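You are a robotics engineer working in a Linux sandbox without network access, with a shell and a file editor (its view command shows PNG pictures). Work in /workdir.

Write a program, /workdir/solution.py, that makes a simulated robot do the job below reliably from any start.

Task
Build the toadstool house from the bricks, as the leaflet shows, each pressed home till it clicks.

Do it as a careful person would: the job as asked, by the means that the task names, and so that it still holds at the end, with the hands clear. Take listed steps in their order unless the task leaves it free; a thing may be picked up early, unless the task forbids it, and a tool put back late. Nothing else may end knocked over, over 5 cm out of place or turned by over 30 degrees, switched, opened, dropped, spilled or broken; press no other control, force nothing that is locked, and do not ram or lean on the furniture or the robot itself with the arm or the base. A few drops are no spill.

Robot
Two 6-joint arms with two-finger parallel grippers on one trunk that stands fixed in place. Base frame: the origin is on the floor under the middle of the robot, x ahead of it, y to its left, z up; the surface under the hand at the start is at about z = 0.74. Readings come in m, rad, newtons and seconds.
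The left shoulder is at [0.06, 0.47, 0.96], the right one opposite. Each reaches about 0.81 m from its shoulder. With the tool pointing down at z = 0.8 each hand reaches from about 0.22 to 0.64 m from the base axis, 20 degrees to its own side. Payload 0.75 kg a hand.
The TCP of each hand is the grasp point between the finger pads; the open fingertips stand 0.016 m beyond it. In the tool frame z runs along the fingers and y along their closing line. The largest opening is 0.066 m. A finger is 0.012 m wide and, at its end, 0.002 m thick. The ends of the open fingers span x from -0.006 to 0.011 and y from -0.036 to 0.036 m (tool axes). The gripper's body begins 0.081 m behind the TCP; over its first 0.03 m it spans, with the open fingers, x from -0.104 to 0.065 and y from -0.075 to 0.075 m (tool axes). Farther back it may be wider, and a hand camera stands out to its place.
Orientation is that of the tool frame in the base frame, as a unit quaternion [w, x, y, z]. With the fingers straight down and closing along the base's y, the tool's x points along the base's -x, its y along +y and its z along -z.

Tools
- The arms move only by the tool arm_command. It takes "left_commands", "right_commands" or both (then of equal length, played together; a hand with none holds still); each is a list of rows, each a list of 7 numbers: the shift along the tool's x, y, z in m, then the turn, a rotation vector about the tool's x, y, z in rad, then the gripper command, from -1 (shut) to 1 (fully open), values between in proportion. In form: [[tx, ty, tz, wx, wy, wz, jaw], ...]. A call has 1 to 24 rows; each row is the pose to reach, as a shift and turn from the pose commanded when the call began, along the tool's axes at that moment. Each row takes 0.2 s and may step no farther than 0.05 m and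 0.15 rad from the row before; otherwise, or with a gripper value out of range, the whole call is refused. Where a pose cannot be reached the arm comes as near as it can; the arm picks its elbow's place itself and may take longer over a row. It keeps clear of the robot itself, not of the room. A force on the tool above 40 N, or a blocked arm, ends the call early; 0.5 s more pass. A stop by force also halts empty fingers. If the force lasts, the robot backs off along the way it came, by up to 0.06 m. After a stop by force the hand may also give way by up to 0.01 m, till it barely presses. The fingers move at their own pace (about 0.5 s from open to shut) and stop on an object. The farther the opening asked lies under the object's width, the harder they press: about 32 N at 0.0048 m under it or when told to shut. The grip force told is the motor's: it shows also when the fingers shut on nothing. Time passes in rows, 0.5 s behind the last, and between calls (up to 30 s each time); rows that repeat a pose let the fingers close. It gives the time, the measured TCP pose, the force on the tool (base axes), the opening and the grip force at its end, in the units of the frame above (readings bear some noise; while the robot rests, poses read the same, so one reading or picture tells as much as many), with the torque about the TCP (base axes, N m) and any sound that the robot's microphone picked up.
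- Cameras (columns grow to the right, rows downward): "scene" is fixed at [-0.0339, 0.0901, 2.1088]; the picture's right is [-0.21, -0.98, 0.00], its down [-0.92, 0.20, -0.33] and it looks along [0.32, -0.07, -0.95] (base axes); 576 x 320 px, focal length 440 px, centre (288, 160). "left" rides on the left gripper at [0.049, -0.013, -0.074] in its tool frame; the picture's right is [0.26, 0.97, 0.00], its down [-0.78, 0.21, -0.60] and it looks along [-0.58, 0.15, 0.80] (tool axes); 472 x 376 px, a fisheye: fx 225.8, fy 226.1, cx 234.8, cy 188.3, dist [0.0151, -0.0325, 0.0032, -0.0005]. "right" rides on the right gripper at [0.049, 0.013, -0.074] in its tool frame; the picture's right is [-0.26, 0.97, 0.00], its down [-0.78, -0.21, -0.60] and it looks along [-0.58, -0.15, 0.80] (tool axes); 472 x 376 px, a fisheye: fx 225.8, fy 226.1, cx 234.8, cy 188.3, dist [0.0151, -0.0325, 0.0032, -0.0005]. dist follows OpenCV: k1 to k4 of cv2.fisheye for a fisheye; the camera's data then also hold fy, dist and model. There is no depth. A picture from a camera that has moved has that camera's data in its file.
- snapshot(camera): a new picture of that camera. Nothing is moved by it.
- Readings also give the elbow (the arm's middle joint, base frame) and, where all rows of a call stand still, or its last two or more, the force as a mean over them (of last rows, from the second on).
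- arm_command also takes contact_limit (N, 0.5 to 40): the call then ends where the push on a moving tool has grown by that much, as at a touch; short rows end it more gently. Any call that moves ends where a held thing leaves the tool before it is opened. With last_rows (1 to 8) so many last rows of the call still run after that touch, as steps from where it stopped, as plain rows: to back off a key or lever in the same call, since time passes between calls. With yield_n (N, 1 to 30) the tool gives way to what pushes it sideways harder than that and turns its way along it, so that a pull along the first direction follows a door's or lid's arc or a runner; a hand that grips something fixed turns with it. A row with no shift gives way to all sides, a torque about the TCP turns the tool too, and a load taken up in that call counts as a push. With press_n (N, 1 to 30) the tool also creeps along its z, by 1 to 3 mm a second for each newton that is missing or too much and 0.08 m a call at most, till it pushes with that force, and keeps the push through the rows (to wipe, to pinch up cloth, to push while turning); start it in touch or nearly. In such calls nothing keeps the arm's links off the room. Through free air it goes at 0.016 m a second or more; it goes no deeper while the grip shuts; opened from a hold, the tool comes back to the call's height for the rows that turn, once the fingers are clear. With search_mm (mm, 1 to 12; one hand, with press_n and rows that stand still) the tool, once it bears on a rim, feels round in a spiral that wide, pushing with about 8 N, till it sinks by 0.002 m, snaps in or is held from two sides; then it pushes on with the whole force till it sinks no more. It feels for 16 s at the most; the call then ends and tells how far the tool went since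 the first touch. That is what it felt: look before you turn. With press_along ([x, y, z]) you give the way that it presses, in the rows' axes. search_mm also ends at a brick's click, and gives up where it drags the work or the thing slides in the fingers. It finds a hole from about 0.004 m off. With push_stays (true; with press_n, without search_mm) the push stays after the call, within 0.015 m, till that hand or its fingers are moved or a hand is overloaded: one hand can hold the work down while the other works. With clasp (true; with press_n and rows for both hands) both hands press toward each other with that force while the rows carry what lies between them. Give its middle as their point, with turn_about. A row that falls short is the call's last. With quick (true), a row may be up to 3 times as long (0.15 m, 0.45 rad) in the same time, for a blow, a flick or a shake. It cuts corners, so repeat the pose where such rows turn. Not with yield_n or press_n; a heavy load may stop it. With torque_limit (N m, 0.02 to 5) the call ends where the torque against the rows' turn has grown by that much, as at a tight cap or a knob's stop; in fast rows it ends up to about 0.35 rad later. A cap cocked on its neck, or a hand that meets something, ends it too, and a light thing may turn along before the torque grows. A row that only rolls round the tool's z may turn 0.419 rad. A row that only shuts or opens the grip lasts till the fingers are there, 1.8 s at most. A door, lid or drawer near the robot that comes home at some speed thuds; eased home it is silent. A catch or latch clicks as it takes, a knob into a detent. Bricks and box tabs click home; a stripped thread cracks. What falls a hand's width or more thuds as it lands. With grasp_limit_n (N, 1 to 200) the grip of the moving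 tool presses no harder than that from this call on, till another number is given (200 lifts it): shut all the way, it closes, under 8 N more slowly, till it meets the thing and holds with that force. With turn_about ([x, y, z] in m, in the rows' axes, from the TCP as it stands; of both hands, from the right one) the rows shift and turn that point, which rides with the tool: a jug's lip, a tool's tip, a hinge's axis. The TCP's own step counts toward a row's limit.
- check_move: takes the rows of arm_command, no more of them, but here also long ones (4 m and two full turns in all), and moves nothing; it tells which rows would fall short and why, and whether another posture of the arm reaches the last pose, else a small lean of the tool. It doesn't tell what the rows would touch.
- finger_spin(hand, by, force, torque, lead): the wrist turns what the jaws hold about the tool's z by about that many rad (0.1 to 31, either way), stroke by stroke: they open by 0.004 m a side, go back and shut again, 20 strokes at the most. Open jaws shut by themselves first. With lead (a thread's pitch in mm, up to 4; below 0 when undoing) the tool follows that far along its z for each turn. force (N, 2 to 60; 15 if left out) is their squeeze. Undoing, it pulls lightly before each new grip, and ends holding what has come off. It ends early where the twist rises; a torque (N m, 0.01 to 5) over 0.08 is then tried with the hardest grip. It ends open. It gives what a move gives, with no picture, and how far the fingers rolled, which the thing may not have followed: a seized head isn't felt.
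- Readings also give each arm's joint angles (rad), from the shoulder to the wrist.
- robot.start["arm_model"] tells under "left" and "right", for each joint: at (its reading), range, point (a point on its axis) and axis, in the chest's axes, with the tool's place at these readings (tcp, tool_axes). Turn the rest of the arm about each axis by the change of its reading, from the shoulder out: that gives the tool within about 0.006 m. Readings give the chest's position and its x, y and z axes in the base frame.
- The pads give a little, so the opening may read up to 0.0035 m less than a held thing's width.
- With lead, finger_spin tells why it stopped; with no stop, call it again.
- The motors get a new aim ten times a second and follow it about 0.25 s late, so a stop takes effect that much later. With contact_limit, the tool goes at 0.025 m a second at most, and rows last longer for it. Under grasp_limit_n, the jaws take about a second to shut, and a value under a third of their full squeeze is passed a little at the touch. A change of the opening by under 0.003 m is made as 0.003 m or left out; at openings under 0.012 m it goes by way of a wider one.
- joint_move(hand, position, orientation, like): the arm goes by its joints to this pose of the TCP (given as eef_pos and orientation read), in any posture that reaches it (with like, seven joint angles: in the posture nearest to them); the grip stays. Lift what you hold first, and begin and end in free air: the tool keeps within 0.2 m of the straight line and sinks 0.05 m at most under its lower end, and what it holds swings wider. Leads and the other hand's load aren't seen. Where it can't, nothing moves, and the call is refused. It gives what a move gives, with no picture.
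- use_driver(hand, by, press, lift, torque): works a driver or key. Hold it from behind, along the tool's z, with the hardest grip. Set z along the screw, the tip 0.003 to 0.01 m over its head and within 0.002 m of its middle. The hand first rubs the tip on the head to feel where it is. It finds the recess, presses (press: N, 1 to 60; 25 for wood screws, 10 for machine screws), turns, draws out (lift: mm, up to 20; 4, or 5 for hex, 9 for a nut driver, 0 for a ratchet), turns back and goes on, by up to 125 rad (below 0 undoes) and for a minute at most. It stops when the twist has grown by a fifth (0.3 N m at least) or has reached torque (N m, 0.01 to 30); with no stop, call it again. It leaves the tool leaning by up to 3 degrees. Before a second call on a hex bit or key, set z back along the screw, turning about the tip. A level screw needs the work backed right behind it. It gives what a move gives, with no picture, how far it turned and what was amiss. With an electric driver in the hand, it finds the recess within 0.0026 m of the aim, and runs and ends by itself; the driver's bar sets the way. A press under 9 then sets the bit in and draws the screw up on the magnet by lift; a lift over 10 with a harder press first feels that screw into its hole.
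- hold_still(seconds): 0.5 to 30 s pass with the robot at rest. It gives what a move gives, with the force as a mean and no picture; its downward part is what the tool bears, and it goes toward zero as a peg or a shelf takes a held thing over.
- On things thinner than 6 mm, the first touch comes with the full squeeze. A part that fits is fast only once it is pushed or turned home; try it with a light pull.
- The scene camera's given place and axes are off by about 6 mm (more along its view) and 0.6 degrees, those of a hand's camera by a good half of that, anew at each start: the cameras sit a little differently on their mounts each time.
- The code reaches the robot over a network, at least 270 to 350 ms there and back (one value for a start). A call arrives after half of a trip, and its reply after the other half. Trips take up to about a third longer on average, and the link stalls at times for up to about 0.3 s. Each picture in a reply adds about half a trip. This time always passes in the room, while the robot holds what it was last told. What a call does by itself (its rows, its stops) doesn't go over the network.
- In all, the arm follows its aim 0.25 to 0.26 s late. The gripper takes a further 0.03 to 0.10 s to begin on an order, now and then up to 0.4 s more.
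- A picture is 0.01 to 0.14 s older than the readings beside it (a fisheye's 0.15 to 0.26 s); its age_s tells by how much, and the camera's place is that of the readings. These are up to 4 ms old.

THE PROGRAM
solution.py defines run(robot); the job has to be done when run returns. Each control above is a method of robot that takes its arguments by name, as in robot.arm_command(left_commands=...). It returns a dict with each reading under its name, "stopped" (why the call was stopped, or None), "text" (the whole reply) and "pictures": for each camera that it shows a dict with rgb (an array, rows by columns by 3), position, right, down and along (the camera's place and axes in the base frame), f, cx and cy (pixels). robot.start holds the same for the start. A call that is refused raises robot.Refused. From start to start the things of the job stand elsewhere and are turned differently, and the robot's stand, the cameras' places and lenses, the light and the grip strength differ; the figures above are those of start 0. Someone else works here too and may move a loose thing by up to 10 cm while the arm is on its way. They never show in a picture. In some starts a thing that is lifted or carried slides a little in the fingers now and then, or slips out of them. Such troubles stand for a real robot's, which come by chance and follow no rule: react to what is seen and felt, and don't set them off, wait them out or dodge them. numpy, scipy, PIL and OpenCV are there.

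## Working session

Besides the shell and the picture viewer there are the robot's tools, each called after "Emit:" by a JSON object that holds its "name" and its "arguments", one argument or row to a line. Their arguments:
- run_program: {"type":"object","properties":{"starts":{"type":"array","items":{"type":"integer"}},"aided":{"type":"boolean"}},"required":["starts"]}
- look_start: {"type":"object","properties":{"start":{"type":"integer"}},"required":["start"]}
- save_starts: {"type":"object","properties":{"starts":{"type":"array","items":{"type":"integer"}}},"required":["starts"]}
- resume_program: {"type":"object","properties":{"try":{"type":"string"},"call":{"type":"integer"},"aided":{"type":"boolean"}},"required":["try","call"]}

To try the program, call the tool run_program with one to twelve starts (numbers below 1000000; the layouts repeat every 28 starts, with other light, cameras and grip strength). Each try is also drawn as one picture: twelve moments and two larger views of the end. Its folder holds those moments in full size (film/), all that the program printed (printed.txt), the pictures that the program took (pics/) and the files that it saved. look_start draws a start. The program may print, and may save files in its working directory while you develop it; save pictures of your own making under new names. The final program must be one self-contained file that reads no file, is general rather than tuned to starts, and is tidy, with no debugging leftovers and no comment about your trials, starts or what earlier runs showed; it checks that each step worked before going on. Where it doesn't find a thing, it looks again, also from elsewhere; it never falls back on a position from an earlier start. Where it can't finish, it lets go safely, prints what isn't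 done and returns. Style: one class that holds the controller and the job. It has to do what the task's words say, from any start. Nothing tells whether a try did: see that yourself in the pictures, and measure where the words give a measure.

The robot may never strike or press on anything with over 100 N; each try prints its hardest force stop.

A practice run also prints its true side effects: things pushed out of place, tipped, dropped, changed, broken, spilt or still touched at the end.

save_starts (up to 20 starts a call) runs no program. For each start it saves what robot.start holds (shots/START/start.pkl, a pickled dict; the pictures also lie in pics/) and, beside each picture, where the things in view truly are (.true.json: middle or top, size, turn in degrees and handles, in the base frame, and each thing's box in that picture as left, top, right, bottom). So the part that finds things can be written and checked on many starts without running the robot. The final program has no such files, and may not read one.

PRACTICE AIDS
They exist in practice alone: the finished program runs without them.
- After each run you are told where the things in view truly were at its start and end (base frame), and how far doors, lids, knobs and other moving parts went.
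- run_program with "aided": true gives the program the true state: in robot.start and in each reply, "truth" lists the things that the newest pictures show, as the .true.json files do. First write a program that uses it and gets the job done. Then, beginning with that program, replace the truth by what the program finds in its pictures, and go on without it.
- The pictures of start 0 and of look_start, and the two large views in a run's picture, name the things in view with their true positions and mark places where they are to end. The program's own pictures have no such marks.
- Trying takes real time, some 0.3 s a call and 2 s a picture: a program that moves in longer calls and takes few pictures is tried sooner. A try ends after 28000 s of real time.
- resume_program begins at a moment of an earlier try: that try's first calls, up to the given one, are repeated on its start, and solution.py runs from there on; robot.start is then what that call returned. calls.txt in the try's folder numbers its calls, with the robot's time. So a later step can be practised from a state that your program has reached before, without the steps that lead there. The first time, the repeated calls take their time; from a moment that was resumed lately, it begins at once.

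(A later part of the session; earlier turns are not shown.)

```bash
cd /workdir; cat src/k_control*
```

```text
class Builder:
    """The controller of both arms, what it knows of the table, and the job."""

    def __init__(self, robot):
        self.robot, self.reading = robot, robot.start
        self.state, self.doubt = np.zeros(2 * len(ARM_DOUBT)), np.diag(np.tile(ARM_DOUBT, 2) ** 2)
        self.arms = {hand: Record(aim=None, opening=WIDE, seen_at=self.joints(hand), mount=None, load=None, anchored=False,
                                  slots=np.arange(len(ARM_DOUBT)) + index * len(ARM_DOUBT))
                     for index, hand in enumerate(SIDE)}
        self.things, self.leaflet = [], None
        self.house = self.new_thing([BASE], np.eye(4))
        self.ground = np.full(CELLS.shape[:2], TABLE, np.float32)
        self.hand, self.site, self.spread, self.unfound = None, None, [], 0
        self.done, self.clicks, self.clicks_due, self.popped = 0, 0, 1, False

    # ------------------------------------------------------------ moving

    def command(self, control, **arguments):
        try:
            self.reading = control(**arguments)
        except self.robot.Refused as refusal:
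            raise RuntimeError(f"a move was refused: {refusal}") from refusal
        self.listen(self.reading)

    def listen(self, reply):
        """Counts the bricks that click home, less those that pop loose."""
        heard = str(reply.get("heard"))
        self.clicks += heard.count("click") - heard.count("pop")
        self.popped |= "pop" in heard

    def joints(self, hand):
        side = -SIDE[hand]
        q = np.delete(self.reading[hand + "_joint angles"], 2) * (side, 1, 1, side, 1, side)
        tool, rates = chain(hand, q)
        weights = np.array([5, 5, 5, 0.5, 0.5, 0.5])
        rates, rest = rates * weights[:, None], gap(reading_pose(self.reading, hand), tool) * weights
        return q + np.linalg.solve(rates.T @ rates + np.eye(6), rates.T @ rest)

    def tool(self, hand):
        return true_tool(hand, self.joints(hand), self.state[self.arms[hand].slots])

    def as_read(self, hand, target):
        """What the tool's pose reads when it truly is at the target."""
        errors, plain = self.state[self.arms[hand].slots], target
        for _ in range(3):
            q = joints_for(hand, plain)
            plain = nudged(target, gap(chain(hand, q)[0], true_tool(hand, q, errors)))
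        return plain

    def anchor(self, hand):
        """Gives the arm an aim that is known exactly, where it stands."""
        q, side = easy_aim(hand, self.joints(hand)), -SIDE[hand]
        tool = chain(hand, q)[0]
        self.command(self.robot.joint_move, hand=hand, position=tool[:3, 3].tolist(),
                     orientation=np.roll(Rotation.from_matrix(tool[:3, :3]).as_quat(), 1).tolist(),
                     like=np.insert(q * (side, 1, 1, side, 1, side), 2, 0).tolist())
        self.arms[hand].aim, self.arms[hand].anchored = q, not self.reading["stopped"]

    def send(self, hand, aims, opening=None):
        """Plays joint aims as rows."""
        arm = self.arms[hand]
        arm.opening = arm.opening if opening is None else opening
        aims, frames = list(aims), [chain(hand, arm.aim)[0]]
        while aims:
            frames, rows = frames[-1:], []
            while aims and len(rows) < 24:
                frame = chain(hand, aims[0])[0]
                step = gap(frame, frames[-1])
                if norm(step[:3]) > 0.049 or norm(step[3:]) > 0.148:
                    aims.insert(0, (aims[0] + arm.aim) / 2)
                    continue
                arm.aim, row = aims.pop(0), inverse(frames[0]) @ frame
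                frames.append(frame)
                rows.append([*row[:3, 3].tolist(), *turn_of(row).tolist(), 2 * float(arm.opening) / WIDE - 1])
            self.command(self.robot.arm_command, **{hand + "_commands": rows})
            stop = self.reading["stopped"]
            if stop:
                arm.aim, arm.anchored = self.joints(hand), False
                self.anchor(hand)
                raise RuntimeError(f"the {hand} arm was stopped: {stop}")

    def path(self, hand, targets):
        """Joint angles that take the tool from where it is through the targets on straight lines."""
        path = [self.joints(hand)]
        for target in targets:
            goal = self.as_read(hand, target)
            start, change = path[-1], joints_for(hand, goal) - path[-1]
            begin = chain(hand, start)[0][:3, 3]
            for t in np.linspace(0, 1, 6 + int(norm(goal[:3, 3] - begin) / 0.025 + abs(change[5]) / 0.25))[1:]:
                q = start + t * change
                for _ in range(3 * (t < 1)):
                    tool, rates = chain(hand, q)
                    rates, error = rates[:3, :3], begin + t * (goal[:3, 3] - begin) - tool[:3, 3]
                    q[:3] += np.linalg.solve(rates.T @ rates + 0.001 * np.eye(3), rates.T @ error)
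                path.append(q)
        return path

    def move(self, hand, *targets, pace=0.035, opening=None, push=0.0):
        """Takes the tool through the targets, each joint's aim leading it by its friction."""
        path = self.path(hand, targets)
        frames = [chain(hand, q)[0] for q in path]
        steps = np.array([gap(b, a) for a, b in zip(frames, frames[1:])])
        rows = np.r_[0, np.cumsum(np.maximum(norm(steps[:, :3], axis=1) / pace, norm(steps[:, 3:], axis=1) / 0.12))]
        times = rows[-1] - np.r_[0, 0.1, 0.4, np.arange(1, rows[-1])]
        times = times[np.r_[True, times[1:] > 0]][::-1]
        last, aims = path[0], []
        back, forth = leads(hand, last)
        way = np.clip((self.arms[hand].aim - last - back) / (forth - back), 0.2, 0.8)
        for q in np.transpose([np.interp(times, rows, joint) for joint in np.transpose(path)]):
            moving = np.abs(q - last) > 0.001
            way, last = np.where(moving, q > last, way), np.where(moving, q, last)
            back, forth = leads(hand, q)
            aims.append(q + back + way * (forth - back) + self.strain(hand, q, push))
        self.send(hand, aims, opening)

    def travel(self, hand, target, opening=None):
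        """Moves to the target high enough above all that is known, after the other arm has made room."""
        if target is not PARKED[hand]:
            self.park("left" if hand == "right" else "right")
        arm = self.arms[hand]
        if not arm.anchored:
            self.anchor(hand)
        start, opening = self.tool(hand), None if arm.load else opening
        heights, points = self.heights(0.012), self.riders(hand, max(arm.opening, opening or 0))
        for level in np.arange(min(start[2, 3], target[2, 3]), TABLE + 0.35, 0.015):
            ends = [shift(z=max(level - end[2, 3], 0)) @ end for end in (start, target)]
            path = self.path(hand, ends)[len(self.path(hand, ends[:1])) - 1:]
            errors = self.state[arm.slots]
            if min(clearance(heights, hand, true_tool(hand, q, errors), points) for q in path) > 0.009:
                break
        if level > start[2, 3] + 0.002:
            self.move(hand, ends[0], pace=0.025)
        self.move(hand, ends[1], target, opening=opening)

    @staticmethod
    def strain(hand, q, push):
        """How far the aims must lead the joints for the tool to push straight down with this force."""
        return -push * chain(hand, q)[1][2] / STIFFNESS

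    def rest(self, hand, opening=None):
        """Takes all push off the tool and leaves the joints where they are; then sets the fingers."""
        q, aim = self.joints(hand), self.arms[hand].aim
        easy = easy_aim(hand, q)
        if np.abs(self.strain(hand, q, 1) @ (aim - easy)) > 0.02 * np.abs(self.strain(hand, q, 1)).sum():
            self.send(hand, [(aim + easy) / 2, easy])
        if opening is not None:
            self.send(hand, [easy], opening)

    def settle(self, hand, held, goal, tolerance=0.00035):
        """Trims the wrist till the frame held, lowered by the shoulder alone, would land on the goal."""
        extra, before = np.zeros(3), np.zeros(6)
        for _ in range(11):
            q = self.joints(hand)
            frame, rates = self.tool(hand) @ held, chain(hand, q)[1]
            rates[:3] += np.cross(rates[3:].T, frame[:3, 3] - self.tool(hand)[:3, 3]).T
            error = gap(goal, frame)
            lower = error[2] / rates[2, 1]
            error -= rates[:, 1] * lower
            rates -= np.outer(rates[:, 1], rates[2] / rates[2, 1])
            trims = np.linalg.solve(rates[[0, 1, 5], 3:], error[[0, 1, 5]])
            sizes = np.abs(trims) * np.r_[norm(rates[:2, 3:5], axis=0), 0.035]
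            dbg('settle', np.round(error * U, 2), sizes * 1e3, (self.arms[hand].aim - q) * 1e3)
            if sizes.max() < tolerance:
                return
            (back, forth), aim = leads(hand, q), easy_aim(hand, q)
            aim[1] = q[1] + forth[1] - 0.005
            stuck = np.abs(q - before)[3:] < 0.001
            extra = np.where(stuck & (sizes > tolerance), extra + 0.002 * np.sign(trims), 0)
            trimmed = q[3:] + trims + extra + np.where(trims > 0, forth[3:], back[3:])
            aim[3:], before = np.where(sizes > tolerance, trimmed, aim[3:]), q
            self.send(hand, [aim])
            tolerance *= 1.05

    def lower(self, hand, drop, push):
        """Lowers the tool by the shoulder alone, so that the other joints stay trimmed, and on to a light push."""
        q = self.joints(hand)
        start = easy_aim(hand, q)
        start[1] = q[1] + leads(hand, q)[1, 1]
        end = start.copy()
        end[1] += self.strain(hand, q, push)[1] - drop / chain(hand, q)[1][2, 1]
        self.send(hand, np.linspace(start, end, 4)[1:])

    def press(self, hand, start, push):
        """Pushes straight down on what the tool bears on, and keeps the tool over where it was at the joint angles start."""
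        q = self.joints(hand)
        tool, rates = chain(hand, q)
        q += 1.5 * np.linalg.solve(rates, gap(chain(hand, start)[0], tool) * (1, 1, 0, 1, 1, 1))
        end = easy_aim(hand, q)
        end[1] = q[1] + leads(hand, q)[1, 1]
        end += self.strain(hand, q, push)
        self.send(hand, np.linspace(self.arms[hand].aim, end, 4)[1:])

    # ------------------------------------------------------------ seeing

    def solids(self, *skipped):
        """The kind and frame of each part that stands on the table."""
        return [(p.kind, self.where(thing) @ p.pose) for thing in self.things
                if all(thing is not s for s in skipped) for p in thing.parts]

    def heights(self, margin, *skipped):
        """The map of heights; a house that has been lost may stand anywhere round its last place."""
        heights = height_map(self.ground, self.solids(*skipped), margin)
        if self.house.parts[1:] and not self.knows(self.house):
            top = TABLE + max(p.pose[2, 3] for p in self.house.parts) + BRICK_H + STUD_H
            heights = np.maximum(heights, top * (norm(CELLS - self.where(self.house)[:2, 3], axis=2) < 0.18))
        return heights.astype(np.float32)

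    def riders(self, hand, opening):
        """The points of the hand and its load in the tool's frame."""
        load = self.arms[hand].load
        held = [apply(load.held, SHAPES[load.parts[0].kind].edges[::3, :3])] if load else []
        return np.vstack([hand_points(2 * PITCH if load else opening)] + held)

    def look_at(self, point, distance=0.16, hand=None, swing=0.0):
        """A view of a point of the table from this far beyond the fingers, by the nearer hand unless one is named."""
        hand = hand or ("left" if point[1] > 0 else "right")
        heading = heading_to(hand, point)
        heights, points = self.heights(0.015), hand_points(WIDE)
        for back, lean in grid(distance + np.arange(0, 0.3, 0.04), np.arange(0, 0.9, 0.12)):
            tool = on_table(point, heading) @ pose(rot_y(-lean) @ rot_z(swing) @ DOWN) @ shift(z=-back)
            if joint_margin(hand, tool) > 0.1 and clearance(heights, hand, tool, points) > 0.02:
                self.travel(hand, tool, WIDE)
                break
        return self.look(hand)

    def picture(self, camera):
        reply = self.robot.snapshot(camera=camera)
        self.listen(reply)
        return reply["pictures"][camera]

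    def look(self, hand):
        """A view from the hand; the arm's local error is forgotten as far as it has moved since the last."""
        arm, q = self.arms[hand], self.joints(hand)
        kept = np.exp(-norm((q - arm.seen_at) * (1, 1, 1, 1, 1, 0.3)) / 0.5)
        local, arm.seen_at = arm.slots[LOCAL], q
        self.state[local] *= kept
        self.doubt[local] *= kept
        self.doubt[:, local] *= kept
        self.doubt[local, local] += (1.02 - kept ** 2) * ARM_DOUBT[LOCAL] ** 2
        view = make_view(self.picture(hand), self.tool(hand) @ arm.mount)
        view.hand, view.q = hand, q
        return view

    def new_thing(self, parts, frame):
        thing = Record(parts=parts, slots=len(self.state) + np.arange(3), held=None, sure=False, range=9.0, moves=0)
        self.state, self.doubt = np.pad(self.state, (0, 3)), np.pad(self.doubt, (0, 3))
        self.put(thing, frame)
        return thing

    def put(self, thing, frame, doubt=0.02):
        self.state[thing.slots] = *frame[:2, 3], yaw_of(frame)
        self.loosen(thing, doubt)

    def loosen(self, thing, doubt):
        self.doubt[thing.slots, thing.slots] += (doubt * np.array([1, 1, 20])) ** 2

    def where(self, thing):
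        return on_table(self.state[thing.slots[:2]], self.state[thing.slots[2]])

    def sensitivity(self, view, thing, in_tool, state):
        """Where a frame that is seen from the tool lies, and how its gap to the thing changes with the state."""
        slots = self.arms[view.hand].slots
        seen, rates = true_tool(view.hand, view.q, state[slots]) @ in_tool, np.zeros((6, len(state)))
        rates[:, slots] = np.transpose([gap(seen, true_tool(view.hand, view.q, state[slots] + 1e-5 * d) @ in_tool) * 1e5
                                        for d in np.eye(len(slots))])
        rates[[0, 1, 5], thing.slots] = 1
        return seen, rates

    def weigh(self, view, thing, fit):
        """The arm's errors and the things' places as this fit would correct them, and how odd the fit is."""
        in_tool = self.arms[view.hand].mount @ inverse(view.pose) @ fit.pose
        noise = 4 * np.linalg.inv(fit.information + np.eye(6)) + np.diag([1e-8] * 3 + [1e-6] * 3)
        state = self.state
        for _ in range(2):
            seen, rates = self.sensitivity(view, thing, in_tool, state)
            surprise = gap(seen, on_table(state[thing.slots[:2]], state[thing.slots[2]])) + rates @ (state - self.state)
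            spread = rates @ self.doubt @ rates.T + noise
            gain = np.linalg.solve(spread, rates @ self.doubt).T
            state = self.state + gain @ surprise
        return Record(state=state, doubt=self.doubt - gain @ spread @ gain.T, surprise=surprise,
                      oddness=surprise @ np.linalg.solve(spread, surprise))

    def fuse(self, view, thing, fit):
        """Takes a fit into the map; one far from what was expected tells that the thing has been moved."""
        result, before = self.weigh(view, thing, fit), (self.state.copy(), self.doubt.copy())
        dbg('fuse', thing.parts[0].colour, thing.parts[0].kind, result.surprise * U, 'chi %.1f match %.2f col %.2f n %d' % (result.oddness, fit.match, fit.colour, fit.count))
        if result.oddness > 25:
            self.put(thing, fit.pose)
            result = self.weigh(view, thing, fit)
        if result.oddness > 50:
            self.state, self.doubt = before
            return False
        self.state, self.doubt = result.state, (result.doubt + result.doubt.T) / 2
        view.pose = true_tool(view.hand, view.q, self.state[self.arms[view.hand].slots]) @ self.arms[view.hand].mount
        return True

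    def loads(self):
        return [(arm.load.parts[0].kind, self.tool(hand) @ arm.load.held) for hand, arm in self.arms.items() if arm.load]

    def around(self, thing):
        """The solids that may hide the thing from a hand's camera."""
        place = self.where(thing)[:2, 3]
        return self.loads() + [(kind, frame) for kind, frame in self.solids(thing)
                               if norm(frame[:2, 3] - place) < 0.08 + frame[2, 3] - TABLE]

    def track(self, view, thing):
        """Finds a known thing in the view about where it is expected."""
        guess, others = self.where(thing), self.around(thing)
        rates = self.sensitivity(view, thing, self.arms[view.hand].mount @ inverse(view.pose) @ guess, self.state)[1]
        sigma = np.sqrt(np.diag(rates @ self.doubt @ rates.T))
        guesses = search(view, thing.parts, guess, min(0.005 + 2.5 * norm(sigma[:2]), 0.035),
                         span(min(3 * sigma[5], 0.4), 0.1), others)
        fit = locate(view, thing.parts, [guess] + guesses, [0.01] * 3 + [0.06, 0.06, 0.1], others)
        if not convincing(thing.parts, fit): dbg('untracked', thing.parts[0].colour, thing.parts[0].kind, guess[:2, 3] * 1e3, 'match %.2f col %.2f n %d' % (fit.match, fit.colour, fit.count))
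        return convincing(thing.parts, fit) and self.fuse(view, thing, fit)

    def examine(self, view, thing, area=None):
        """Decides anew what the thing at this place is and how it is turned."""
        colour, place, others = thing.parts[0].colour, self.where(thing)[:3, 3], self.around(thing)
        kinds = sorted({step.kind for step in STEPS if step.colour == colour})
        kinds = [kind for kind in kinds if area is None or area > 2.4 * SHAPES[kind].half.prod() or len(kinds) == 1]
        choices = [thing.parts] if thing is self.house else [[part(kind, colour)] for kind in kinds]
        fits = [identify(view, parts, place, others) for parts in choices]
        before = self.where(thing)
        for fit in fits:
            if len(fit.parts) == 1:
                fit.pose = min(twins(fit.parts[0].kind, fit.pose), key=lambda frame: norm(gap(frame, before)))
            self.put(thing, fit.pose)
            fit.evidence -= self.weigh(view, thing, fit).oddness
        fits.sort(key=lambda fit: -fit.evidence)
        dbg('examine', colour, place[:2] * 1e3, [(f.parts[0].kind, round(f.evidence), round(f.match, 2), round(float(f.colour), 2)) for f in fits])
        if not fits or not convincing(fits[0].parts, fits[0]) or share_shown(view, fits[0].parts, fits[0].pose) < 0.6:
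            return False
        thing.parts, thing.range = fits[0].parts, norm(place - view.pose[:3, 3])
        thing.sure = share_shown(view, thing.parts, fits[0].pose) > 0.85 and all(
            fits[0].evidence > fit.evidence + 15 for fit in fits[1:])
        self.put(thing, fits[0].pose)
        return self.fuse(view, thing, fits[0])

    def forget(self, thing):
        self.things = [other for other in self.things if other is not thing]

    def unexplained(self, view, reach):
        """The patches of the view that are neither the leaflet nor a known thing."""
        covered = outline(view, apply(self.leaflet, on_sheet(grid([-1, 1], [-1, 1]) * (SHEET / 2 + 0.015))))
        for kind, frame in self.solids() + self.loads():
            covered |= outline(view, apply(frame, SHAPES[kind].corners), 2)
        return patches(view, covered, reach)

    def scan(self, view, target=None):
        """Brings the map up to date with all that the view shows from near by."""
        for thing in sorted(self.things, key=lambda t: norm(self.where(t)[:3, 3] - view.pose[:3, 3])):
            distance = norm(self.where(thing)[:3, 3] - view.pose[:3, 3])
            shown = share_shown(view, thing.parts, self.where(thing))
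            points = apply(self.where(thing), SHAPES[thing.parts[0].kind].studs)
            if thing is target or (distance < NEAR and shown > 0.8 and unhidden(view, points, self.around(thing)).all()):
                doubtful = thing is not self.house and (not thing.sure or (thing is target and distance < 0.75 * thing.range))
                if not (not doubtful and self.track(view, thing)) and not self.examine(view, thing):
                    dbg('forget', thing.parts[0].colour, thing.parts[0].kind)
                    self.forget(thing)
        tried = []
        while True:
            fresh = [p for p in self.unexplained(view, NEAR) if all(norm(p.place - place) > 0.015 for place in tried)
                     and not (p.colour == "green" and self.knows(self.house))]
            if not fresh:
                return
            patch = min(fresh, key=lambda p: (p.colour != "green", norm(p.place - view.pose[:3, 3])))
            thing = self.house if patch.colour == "green" else self.new_thing([part("2x2", patch.colour)], np.eye(4))
            tried.append(patch.place)
            self.put(thing, on_table(patch.place, 0))
            if self.examine(view, thing, patch.area):
                self.things = [thing] + [other for other in self.things if other is self.house
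                                         or norm(self.state[other.slots[:2]] - self.state[thing.slots[:2]]) > 0.028]

    def knows(self, thing):
        return any(thing is other for other in self.things)
```

```bash
cd /workdir; sed -n 1,330p src/l_job*
```

```text
    def bricks(self):
        return [thing for thing in self.things if thing is not self.house]

    def steps_left(self):
        return STEPS[len(self.house.parts) - 1:]

    def missing(self):
        """The parts that are still to be built in and whose place isn't known."""
        wanted = list(self.steps_left())
        for brick in self.bricks():
            matches = [index for index, step in enumerate(wanted) if alike(step, brick.parts[0]) and brick.sure]
            wanted = [step for index, step in enumerate(wanted) if index not in matches[:1]]
        return wanted + ([] if self.knows(self.house) else [BASE])

    def scene(self):
        """The fixed camera's view with both arms parked, shifted so that it agrees with the map."""
        for hand in SIDE:
            self.park(hand)
        view = make_view(self.picture("scene"))
        coloured = [thing for thing in self.things if thing.parts[0].colour != "white"]
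        if len(coloured) > 2:
            moves = grid(span(0.04, 0.002), span(0.04, 0.002), [0])
            score = sum(colour_score(view, colour_samples(view, thing.parts[:1], self.where(thing), []), self.where(thing), moves)
                        for thing in coloured)
            view.pose = shift(*-moves[score.argmax()]) @ view.pose
        leaflet = find_leaflet(view)
        if leaflet is None and self.leaflet is None:
            raise RuntimeError("the leaflet isn't in sight")
        if leaflet is not None and len(self.house.parts) == 1:
            self.leaflet, self.ground = leaflet, ground_with(leaflet)
        return view

    def survey(self, near=None):
        """Looks for missing things: where the fixed camera shows something of their colour, then all over."""
        hints = self.unexplained(self.scene(), 9)
        raster = grid(np.arange(0.3, 0.8, 0.11), np.arange(-0.5, 0.6, 0.17), [TABLE])
        raster = [point for point in raster if lookup(self.ground, cell_of(point)) < TABLE + 0.05]
        hints += [Record(colour=None, place=point) for point in raster]
        place, looks = (0.45, 0, TABLE) if near is None else near, {}
        while self.missing():
            colours = {step.colour for step in self.missing()}
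            unsure = [brick for brick in self.bricks() if not brick.sure and looks.get(brick.slots[0], 0) < 2]
            hints = [hint for hint in hints if hint.colour is None or hint.colour in colours]
            if unsure and not any(hint.colour for hint in hints):
                count = looks[unsure[0].slots[0]] = looks.get(unsure[0].slots[0], 0) + 1
                self.scan(self.look_at(self.where(unsure[0])[:3, 3], 0.07, swing=0.8 * (count - 1)), unsure[0])
            elif hints:
                hint = min(hints, key=lambda h: norm(h.place - place) + 0.5 * (h.place[1] * place[1] < 0) + 3 * (h.colour is None)
                           - (h.colour == "green") + 2 * (min(reach_to(hand, h.place) for hand in SIDE) > 0.78 or abs(h.place[1]) > 0.56))
                place, view = hint.place, self.look_at(hint.place)
                self.scan(view)
                hints = [h for h in hints if h is not hint and not (
                    norm(h.place - view.pose[:3, 3]) < NEAR - 0.03 and share_shown(view, [STEPS[5]], on_table(h.place, 0)) > 0.95)]
            else:
                break
        self.unfound = len(self.missing())
        self.spread += [point for kind, frame in self.solids() for point in apply(frame, SHAPES[kind].corners)[:, :2]]
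        dbg('MAP', [(t.parts[0].colour[0] + t.parts[0].kind, (self.where(t)[:2, 3] * 1e3).round().astype(int).tolist()) for t in self.things], 'missing', [(p.colour, p.kind) for p in self.missing()])

    def table(self):
        """The cells that surely lie on the table: those among the things that have been seen on it."""
        cells = np.zeros(self.ground.shape, np.uint8)
        cv2.fillConvexPoly(cells, cv2.convexHull(cell_of(np.array(self.spread)).round().astype(np.int32)), 1)
        return (cells > 0) & (self.ground < TABLE + 0.001)

    # ------------------------------------------------------------ handling

    def park(self, hand):
        if norm(self.tool(hand)[:3, 3] - PARKED[hand][:3, 3]) > 0.06:
            self.travel(hand, PARKED[hand], WIDE)

    def width(self, hand):
        return self.reading[hand + "_gripper_width"]

    def holds(self, hand):
        return self.width(hand) > 0.02

    def pick(self, hand, brick, before, after):
        """Takes the brick with this grasp, unless a look from near by shows that things have changed."""
        kind, expected = brick.parts[0].kind, self.where(brick)
        self.travel(hand, expected @ before @ shift(z=-0.04), WIDE)
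        self.scan(self.look(hand), brick)
        change, tool = gap(self.where(brick), expected), self.where(brick) @ before
        if not self.knows(brick) or brick.parts[0].kind != kind or norm(change[:2]) > 0.015 or abs(change[5]) > 0.3:
            return False
        opening = opening_for(hand, tool, self.heights(0.003, brick), not np.allclose(before, after))
        if not opening:
            return False
        self.move(hand, tool @ shift(z=-0.025), opening=opening)
        self.move(hand, tool, pace=0.012)
        for _ in range(2):
            error = gap(self.tool(hand), tool)
            dbg('pick', kind, opening, error * U)
            if norm(error[:2]) > 0.003 or abs(error[2]) > 0.25 * apply(before, TIP)[2] + 0.0005:
                self.move(hand, tool, pace=0.012)
        self.loosen(brick, 0.01)
        self.grip(hand, brick, self.where(brick), after)
        dbg('gripped', self.width(hand) * 1e3)
        if self.width(hand) > 2 * PITCH + 0.0015:
            brick.held = inverse(self.tool(hand)) @ self.where(brick)
        self.move(hand, shift(z=0.03) @ self.tool(hand), pace=0.015)
        return True

    def grip(self, hand, brick, frame, grasp):
        """Shuts the fingers on the brick that stands at the frame; their pads centre it and square it up."""
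        found = inverse(self.tool(hand)) @ frame
        tilt = np.arctan2(found[0, 2], found[2, 2]) - np.arctan2(grasp[2, 0], grasp[2, 2])
        brick.held, brick.sighted = pose(rot_y(tilt) @ grasp[:3, :3].T, found[:3, 3] * (1, 0, 1)), False
        self.send(hand, [self.arms[hand].aim], 0)
        if not self.holds(hand):
            raise RuntimeError("the fingers shut on nothing")
        self.forget(brick)
        self.arms[hand].load = brick

    def let_go(self, hand):
        """Opens just enough to rise past the studs and bricks beside this one, then wider."""
        opening = max(0.0345, self.width(hand) + 0.003)
        self.arms[hand].load = None
        self.rest(hand)
        self.rest(hand, opening)
        tool = self.tool(hand)
        for rise in (0.008, 0.012):
            if self.tool(hand)[2, 3] < tool[2, 3] + 0.004:
                self.move(hand, shift(z=rise) @ tool, pace=0.006)
        self.move(hand, shift(z=0.012) @ tool @ shift(z=-0.03), pace=0.012, opening=opening + 0.0075)

    def put_down(self, hand, spot):
        brick = self.arms[hand].load
        self.travel(hand, shift(z=0.012) @ spot @ inverse(brick.held))
        self.move(hand, spot @ inverse(brick.held), pace=0.008, push=1.5)
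        self.put(brick, self.tool(hand) @ brick.held, 0.003)
        self.let_go(hand)
        self.things.append(brick)
        brick.moves += 1

    def direct_grasp(self, kind, frame, step, heights):
        """A grasp with which the building hand can take a brick from here straight to its step, or None."""
        grasps = twins(kind, np.eye(4)) @ building_grasp(self.hand, self.site, step)[0]
        grasps = sorted(grasps, key=lambda grasp: np.abs(joints_for(self.hand, frame @ grasp)[[3, 5]]).sum())
        openings = [opening_for(self.hand, frame @ grasp, heights) for grasp in grasps]
        return grasps[np.argmax(openings)] if max(openings) else None

    def carries_after(self, brick, spot, heights):
        """How often a brick at this spot must yet be set down before it can be built in."""
        kind = brick.parts[0].kind
        step = next((step for step in self.steps_left() if alike(step, brick.parts[0])), None)
        if step is None or self.direct_grasp(kind, spot, step, heights) is not None:
            return 0
        for count, hand in enumerate(sorted(SIDE, key=lambda name: name != self.hand), 1):
            if any(ways_to_take(hand, kind, spot, heights)):
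                return count
        return np.inf

    def best_spot(self, hand, brick, grasp, reserved):
        """The cost and frame of the best free place where the hand can set the brick down for the building hand."""
        shape, lean = SHAPES[brick.parts[0].kind], np.hypot(*grasp[:2, 2])
        heights, later = self.heights(0.004, brick), height_map(self.ground, self.solids(brick) + reserved, 0.004)
        room = cv2.distanceTransform((later < TABLE + 0.001).astype(np.uint8), cv2.DIST_L2, 3)[::6, ::6] * CELL
        inside = cv2.erode(self.table().astype(np.uint8), np.ones((11, 11), np.uint8))[::6, ::6] > 0
        good = inside & (room > PITCH + 0.012) & (np.abs(reach_to(hand, CELLS[::6, ::6]) - 0.44 - 0.2 * lean) < 0.14)
        places, room = CELLS[::6, ::6][good], room[good] - norm(shape.half)
        costs = (10 * (np.abs(reach_to(self.hand, places) - 0.43) - 0.11).clip(0) + 15 * (0.035 - room).clip(0)
                 + 15 * (0.15 - norm(places - self.site[:2, 3], axis=1)).clip(0)
                 + 0.5 * norm(places - self.where(brick)[:2, 3], axis=1))
        best = (np.inf, None)
        for _ in range(min(30, len(costs))):
            cost, place = costs.min(), places[costs.argmin()]
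            costs[norm(places - place, axis=1) < 0.02] = np.inf
            for swing in (0, 0.5, -0.5, 1.0, -1.0, 1.5):
                spot = on_table(place, heading_to(hand, place) + swing + np.pi - yaw_of(grasp))
                if (cost + 0.1 * abs(swing) < best[0] and lookup(later, cell_of(apply(spot, shape.ring))).max() < TABLE + 0.001
                        and opening_for(hand, spot @ grasp, heights) > 0.04):
                    total = cost + 0.1 * abs(swing) + 1.2 * self.carries_after(brick, spot, later)
                    best = min(best, (total, spot), key=lambda entry: entry[0])
        return best

    def bring(self, brick, reserved=()):
        """Moves a brick toward a free place near the building hand, or else slides it; tells whether there was a way."""
        plans, heights = [], self.heights(0.004, brick)
        for hand in SIDE:
            grasps = list(ways_to_take(hand, brick.parts[0].kind, self.where(brick), heights))
            grasps.sort(key=lambda grasp: (-grasp.risk, -abs(joints_for(hand, self.where(brick) @ grasp.before)[5])))
            for grasp in {grasp.lean: grasp for grasp in grasps}.values():
                cost, spot = self.best_spot(hand, brick, grasp.after, list(reserved))
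                plans.append((cost + 0.6 * grasp.lean + grasp.risk + 0.1 * (hand != self.hand), hand, grasp, spot))
        cost, hand, grasp, spot = min(plans, key=lambda plan: plan[0], default=(np.inf,) * 4)
        dbg('BRING', brick.parts[0].colour, brick.parts[0].kind, self.where(brick)[:2, 3] * 1e3, *([hand, grasp.lean, round(grasp.risk, 2), spot[:2, 3] * 1e3, round(cost, 2)] if cost < 99 else ['drag']))
        if cost == np.inf:
            return self.drag(brick)
        if self.pick(hand, brick, grasp.before, grasp.after):
            self.put_down(hand, spot)
        return True

    def ways_to_slide(self, hand, thing, goal):
        """The opening, and the tool in the thing's frame along the way, by which the fingertips can slide it to the goal."""
        frames, heights, kind = between(self.where(thing), goal, 5), self.heights(0.004, thing), thing.parts[0].kind
        maps = [np.maximum(heights, height_map(self.ground, house_solids(frame, thing.parts[1:]), 0.004)) for frame in frames]
        heading, back = heading_to(hand, frames[2][:3, 3]) - yaw_of(frames[2]), (inverse(goal) @ frames[0])[:2, 3]
        for pair in stud_pairs(kind, heading, 0.4 * SHAPES[kind].height * back / (norm(back) + 0.001)):
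            touches = []
            for frame, heights in zip(frames, maps):
                touches.append(touch_on(hand, frame, pair, np.arange(0, 0.9, 0.0625), heights))
                if touches[-1] is None:
                    break
            else:
                yield Record(opening=pair.opening, touches=np.array(touches))

    def slide(self, hand, thing, goal, way):
        """Rests the fingertips on the thing and draws it over the table to the goal."""
        expected = self.where(thing)
        self.travel(hand, expected @ way.touches[0] @ shift(z=-0.06), WIDE)
        self.scan(self.look(hand), thing)
        change = gap(self.where(thing), expected)
        if self.knows(thing) and norm(change[:2]) < 0.012 and abs(change[5]) < 0.2:
            tools = shift(z=-0.002) @ np.array(between(self.where(thing), goal, len(way.touches))) @ way.touches
            self.move(hand, shift(z=0.017) @ tools[0], opening=way.opening)
            self.move(hand, tools[0], pace=0.008, push=5)
            dbg('touch', way.opening, gap(self.tool(hand), tools[0]) * U, self.reading[hand + '_wrist_force'])
            self.move(hand, *tools[1:], pace=0.01, push=5)
            dbg('slid', gap(self.tool(hand), tools[-1]) * U, self.reading[hand + '_wrist_force'])
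            self.put(thing, self.tool(hand) @ inverse(way.touches[-1]), 0.012)
            self.move(hand, shift(z=0.03) @ self.tool(hand), pace=0.015)
            self.scan(self.look_at(self.where(thing)[:3, 3], 0.13, hand), thing)
            dbg('after', gap(self.where(thing), goal) * U)

    def drag(self, brick):
        """Slides a brick that no hand can grip to the nearest place where one can; tells whether there was a way."""
        start, shape, heights = self.where(brick), SHAPES[brick.parts[0].kind], self.heights(0.004, brick)
        hand, plans = min(SIDE, key=lambda name: reach_to(name, start[:3, 3])), []
        body, table = shape.edges[::4, :3], self.table()
        for length, angle in grid(np.arange(0.03, 0.16, 0.02), np.arange(0, 6.2, np.pi / 8)):
            goal = shift(length * np.cos(angle), length * np.sin(angle)) @ start
            bumps = sum(lookup(heights, cell_of(apply(frame, body))).max() > TABLE + 0.001 for frame in between(start, goal, 7)[1:])
            if lookup(table, cell_of(goal[:3, 3])):
                plans.append((bumps + 5 * length + 25 * max(reach_to(hand, goal[:3, 3]), 0.57), goal))
        for _, goal in sorted(plans, key=lambda plan: plan[0])[:12]:
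            for way in self.ways_to_slide(hand, brick, goal):
                dbg('DRAG', hand, start[:2, 3] * 1e3, goal[:2, 3] * 1e3, np.arccos(-way.touches[0][2, 2] * 0.99999))
                self.slide(hand, brick, goal, way)
                return True
        return False

    def make_room(self, brick, reserved=()):
        """Moves the brick or, where there is no way to, one of those that stand round it."""
        frame = self.where(brick)
        others = sorted(self.bricks(), key=lambda other: norm(gap(self.where(other), frame)[:2]))[1:4]
        others = [other for other in others if norm(gap(self.where(other), frame)[:2]) < 0.16]
        keep_free = [*reserved, ("base", frame), *house_solids(self.site, STEPS)]
        if not self.bring(brick, reserved) and not any(self.bring(other, keep_free) for other in others):
            raise RuntimeError(f"the {brick.parts[0].colour} {brick.parts[0].kind} can't be reached")

    # ------------------------------------------------------------ the job

    def in_the_way(self, site):
        """The bricks that the base plate would meet on its way to the site."""
        places = np.array([self.where(brick)[:3, 3] for brick in self.bricks()]).reshape(-1, 3)
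        sizes = np.array([norm(SHAPES[brick.parts[0].kind].half) for brick in self.bricks()])
        gaps = [norm((np.abs(apply(inverse(frame), places)[:, :2]) - SHAPES["base"].half).clip(0), axis=1)
                for frame in between(self.where(self.house), site, 7)[1:]]
        return [brick for brick, near in zip(self.bricks(), np.min(gaps, 0) < sizes + 0.002) if near]

    def choose_site(self):
        """Chooses the building hand and the base plate's site so that the least has to be carried about."""
        table, here, steps = self.table(), self.where(self.house), self.steps_left()
        places = np.array([self.where(brick)[:2, 3] for brick in self.bricks()]).reshape(-1, 2)
        cells, options = CELLS[::10, ::10][table[::10, ::10]], []
        fronts = twins("base", here) if len(self.house.parts) == 1 else [here]
        for hand, other in (("left", "right"), ("right", "left")):
            reaches = reach_to(hand, places)
            shared = cells[(reach_to(hand, cells) < 0.56) & (reach_to(other, cells) < 0.68)]
            sites = [on_table(cell, heading_to(hand, cell) - np.pi / 2 + swing)
                     for cell in cells[np.abs(reach_to(hand, cells) - 0.45) < 0.085] for swing in span(0.75, 0.25)]
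            for site in sites + fronts:
                stays, place = any(site is front for front in fronts), site[:2, 3]
                swing = np.arccos(np.sin(heading_to(hand, place) - yaw_of(site)))
                if swing < 0.9 and (stays or lookup(table, cell_of(apply(site, SHAPES["base"].corners))).all()):
                    front = min(fronts, key=lambda frame: norm(gap(site, frame)))
                    handover = (norm(shared - place, axis=1) > 0.14).sum() > 3
                    cost = ((reaches > 0.57).sum() + (reaches > 0.68).sum() * (not handover)
                            + 0.3 * (norm(places - place, axis=1) < 0.12).sum() + 15 * max(reach_to(hand, place) - 0.49, 0)
                            + 5 * norm(place - here[:2, 3]) + 0.5 * abs(gap(site, front)[5]) + 2 * (not stays) + swing ** 2)
                    if not stays:
                        cost += 1.5 * len(self.in_the_way(site @ inverse(front) @ here))
                    options.append((cost, hand, site, front, stays))
        for cost, hand, site, front, stays in sorted(options, key=lambda option: option[0]):
            if can_build(hand, site, steps, self.ground, 0.1 if stays else 0.19) and reach_to(hand, here[:3, 3]) < 0.72:
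                self.hand, self.site = hand, site
                if front is not fronts[0]:
                    self.state[self.house.slots[2]] += np.pi
                dbg('SITE', hand, show(here), show(site), round(cost, 1), stays)
                return stays
        raise RuntimeError("there is no place to build")

    def site_house(self):
        """Slides the base plate to where one hand can do all the steps, with the bricks cleared from its way."""
        for attempt in range(8):
            if self.choose_site():
                return
            reserved = [("base", frame) for frame in between(self.where(self.house), self.site, 8)]
            for brick in self.in_the_way(self.site):
                if self.knows(brick):
                    self.make_room(brick, reserved + house_solids(self.site, STEPS))
            ways = list(islice(self.ways_to_slide(self.hand, self.house, self.site), 1 + 2 * attempt))
            if ways and self.knows(self.house) and not self.in_the_way(self.site):
                self.slide(self.hand, self.house, self.site, ways[-1])
            self.find(BASE)
            if can_build(self.hand, self.where(self.house), self.steps_left(), self.ground, 0.08):
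                return
        raise RuntimeError("the base plate can't be brought within reach")

    def sight(self, hand, brick):
        """Sees how the brick sits in the fingers, and tells whether the house stands on the table where it was."""
        view, tool = self.look(hand), self.tool(hand)
        loose, guess = np.array([0.003, 0.001, 0.003, 0.02, 0.1, 0.02]), tool @ brick.held
        steady, shifted, tilted = (locate(view, brick.parts, [guess], loose * share, masked=False)
                                   for share in (0.015, (1, 1, 1, 0.1, 0.015, 0.5), 1))
        if max(shifted.match, tilted.match) < 0.55:
            guesses = [tool @ shift(x, 0, z) @ pose(rot_y(tilt)) @ brick.held
                       for x, z, tilt in grid(span(0.008, 0.004), span(0.008, 0.004), span(0.2, 0.2))]
            tilted = locate(view, brick.parts, guesses, loose, masked=False)
        fits = ((steady, 0.05 if brick.sighted else -1), (shifted, 0), (tilted, -0.07))
        fit = max(fits, key=lambda entry: entry[0].match + entry[1])[0]
        dbg('held', gap(inverse(tool) @ fit.pose, brick.held) * U, 'match %.2f %.2f %.2f' % (steady.match, shifted.match, tilted.match), 'tilted by', gap(tilted.pose, fit.pose) * U)
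        if fit.match < 0.35 or not self.holds(hand):
            raise RuntimeError("the brick isn't seen in the fingers")
        brick.held, brick.sighted = inverse(tool) @ fit.pose, True
        self.loosen(self.house, 0.001)
        return self.track(view, self.house)
```

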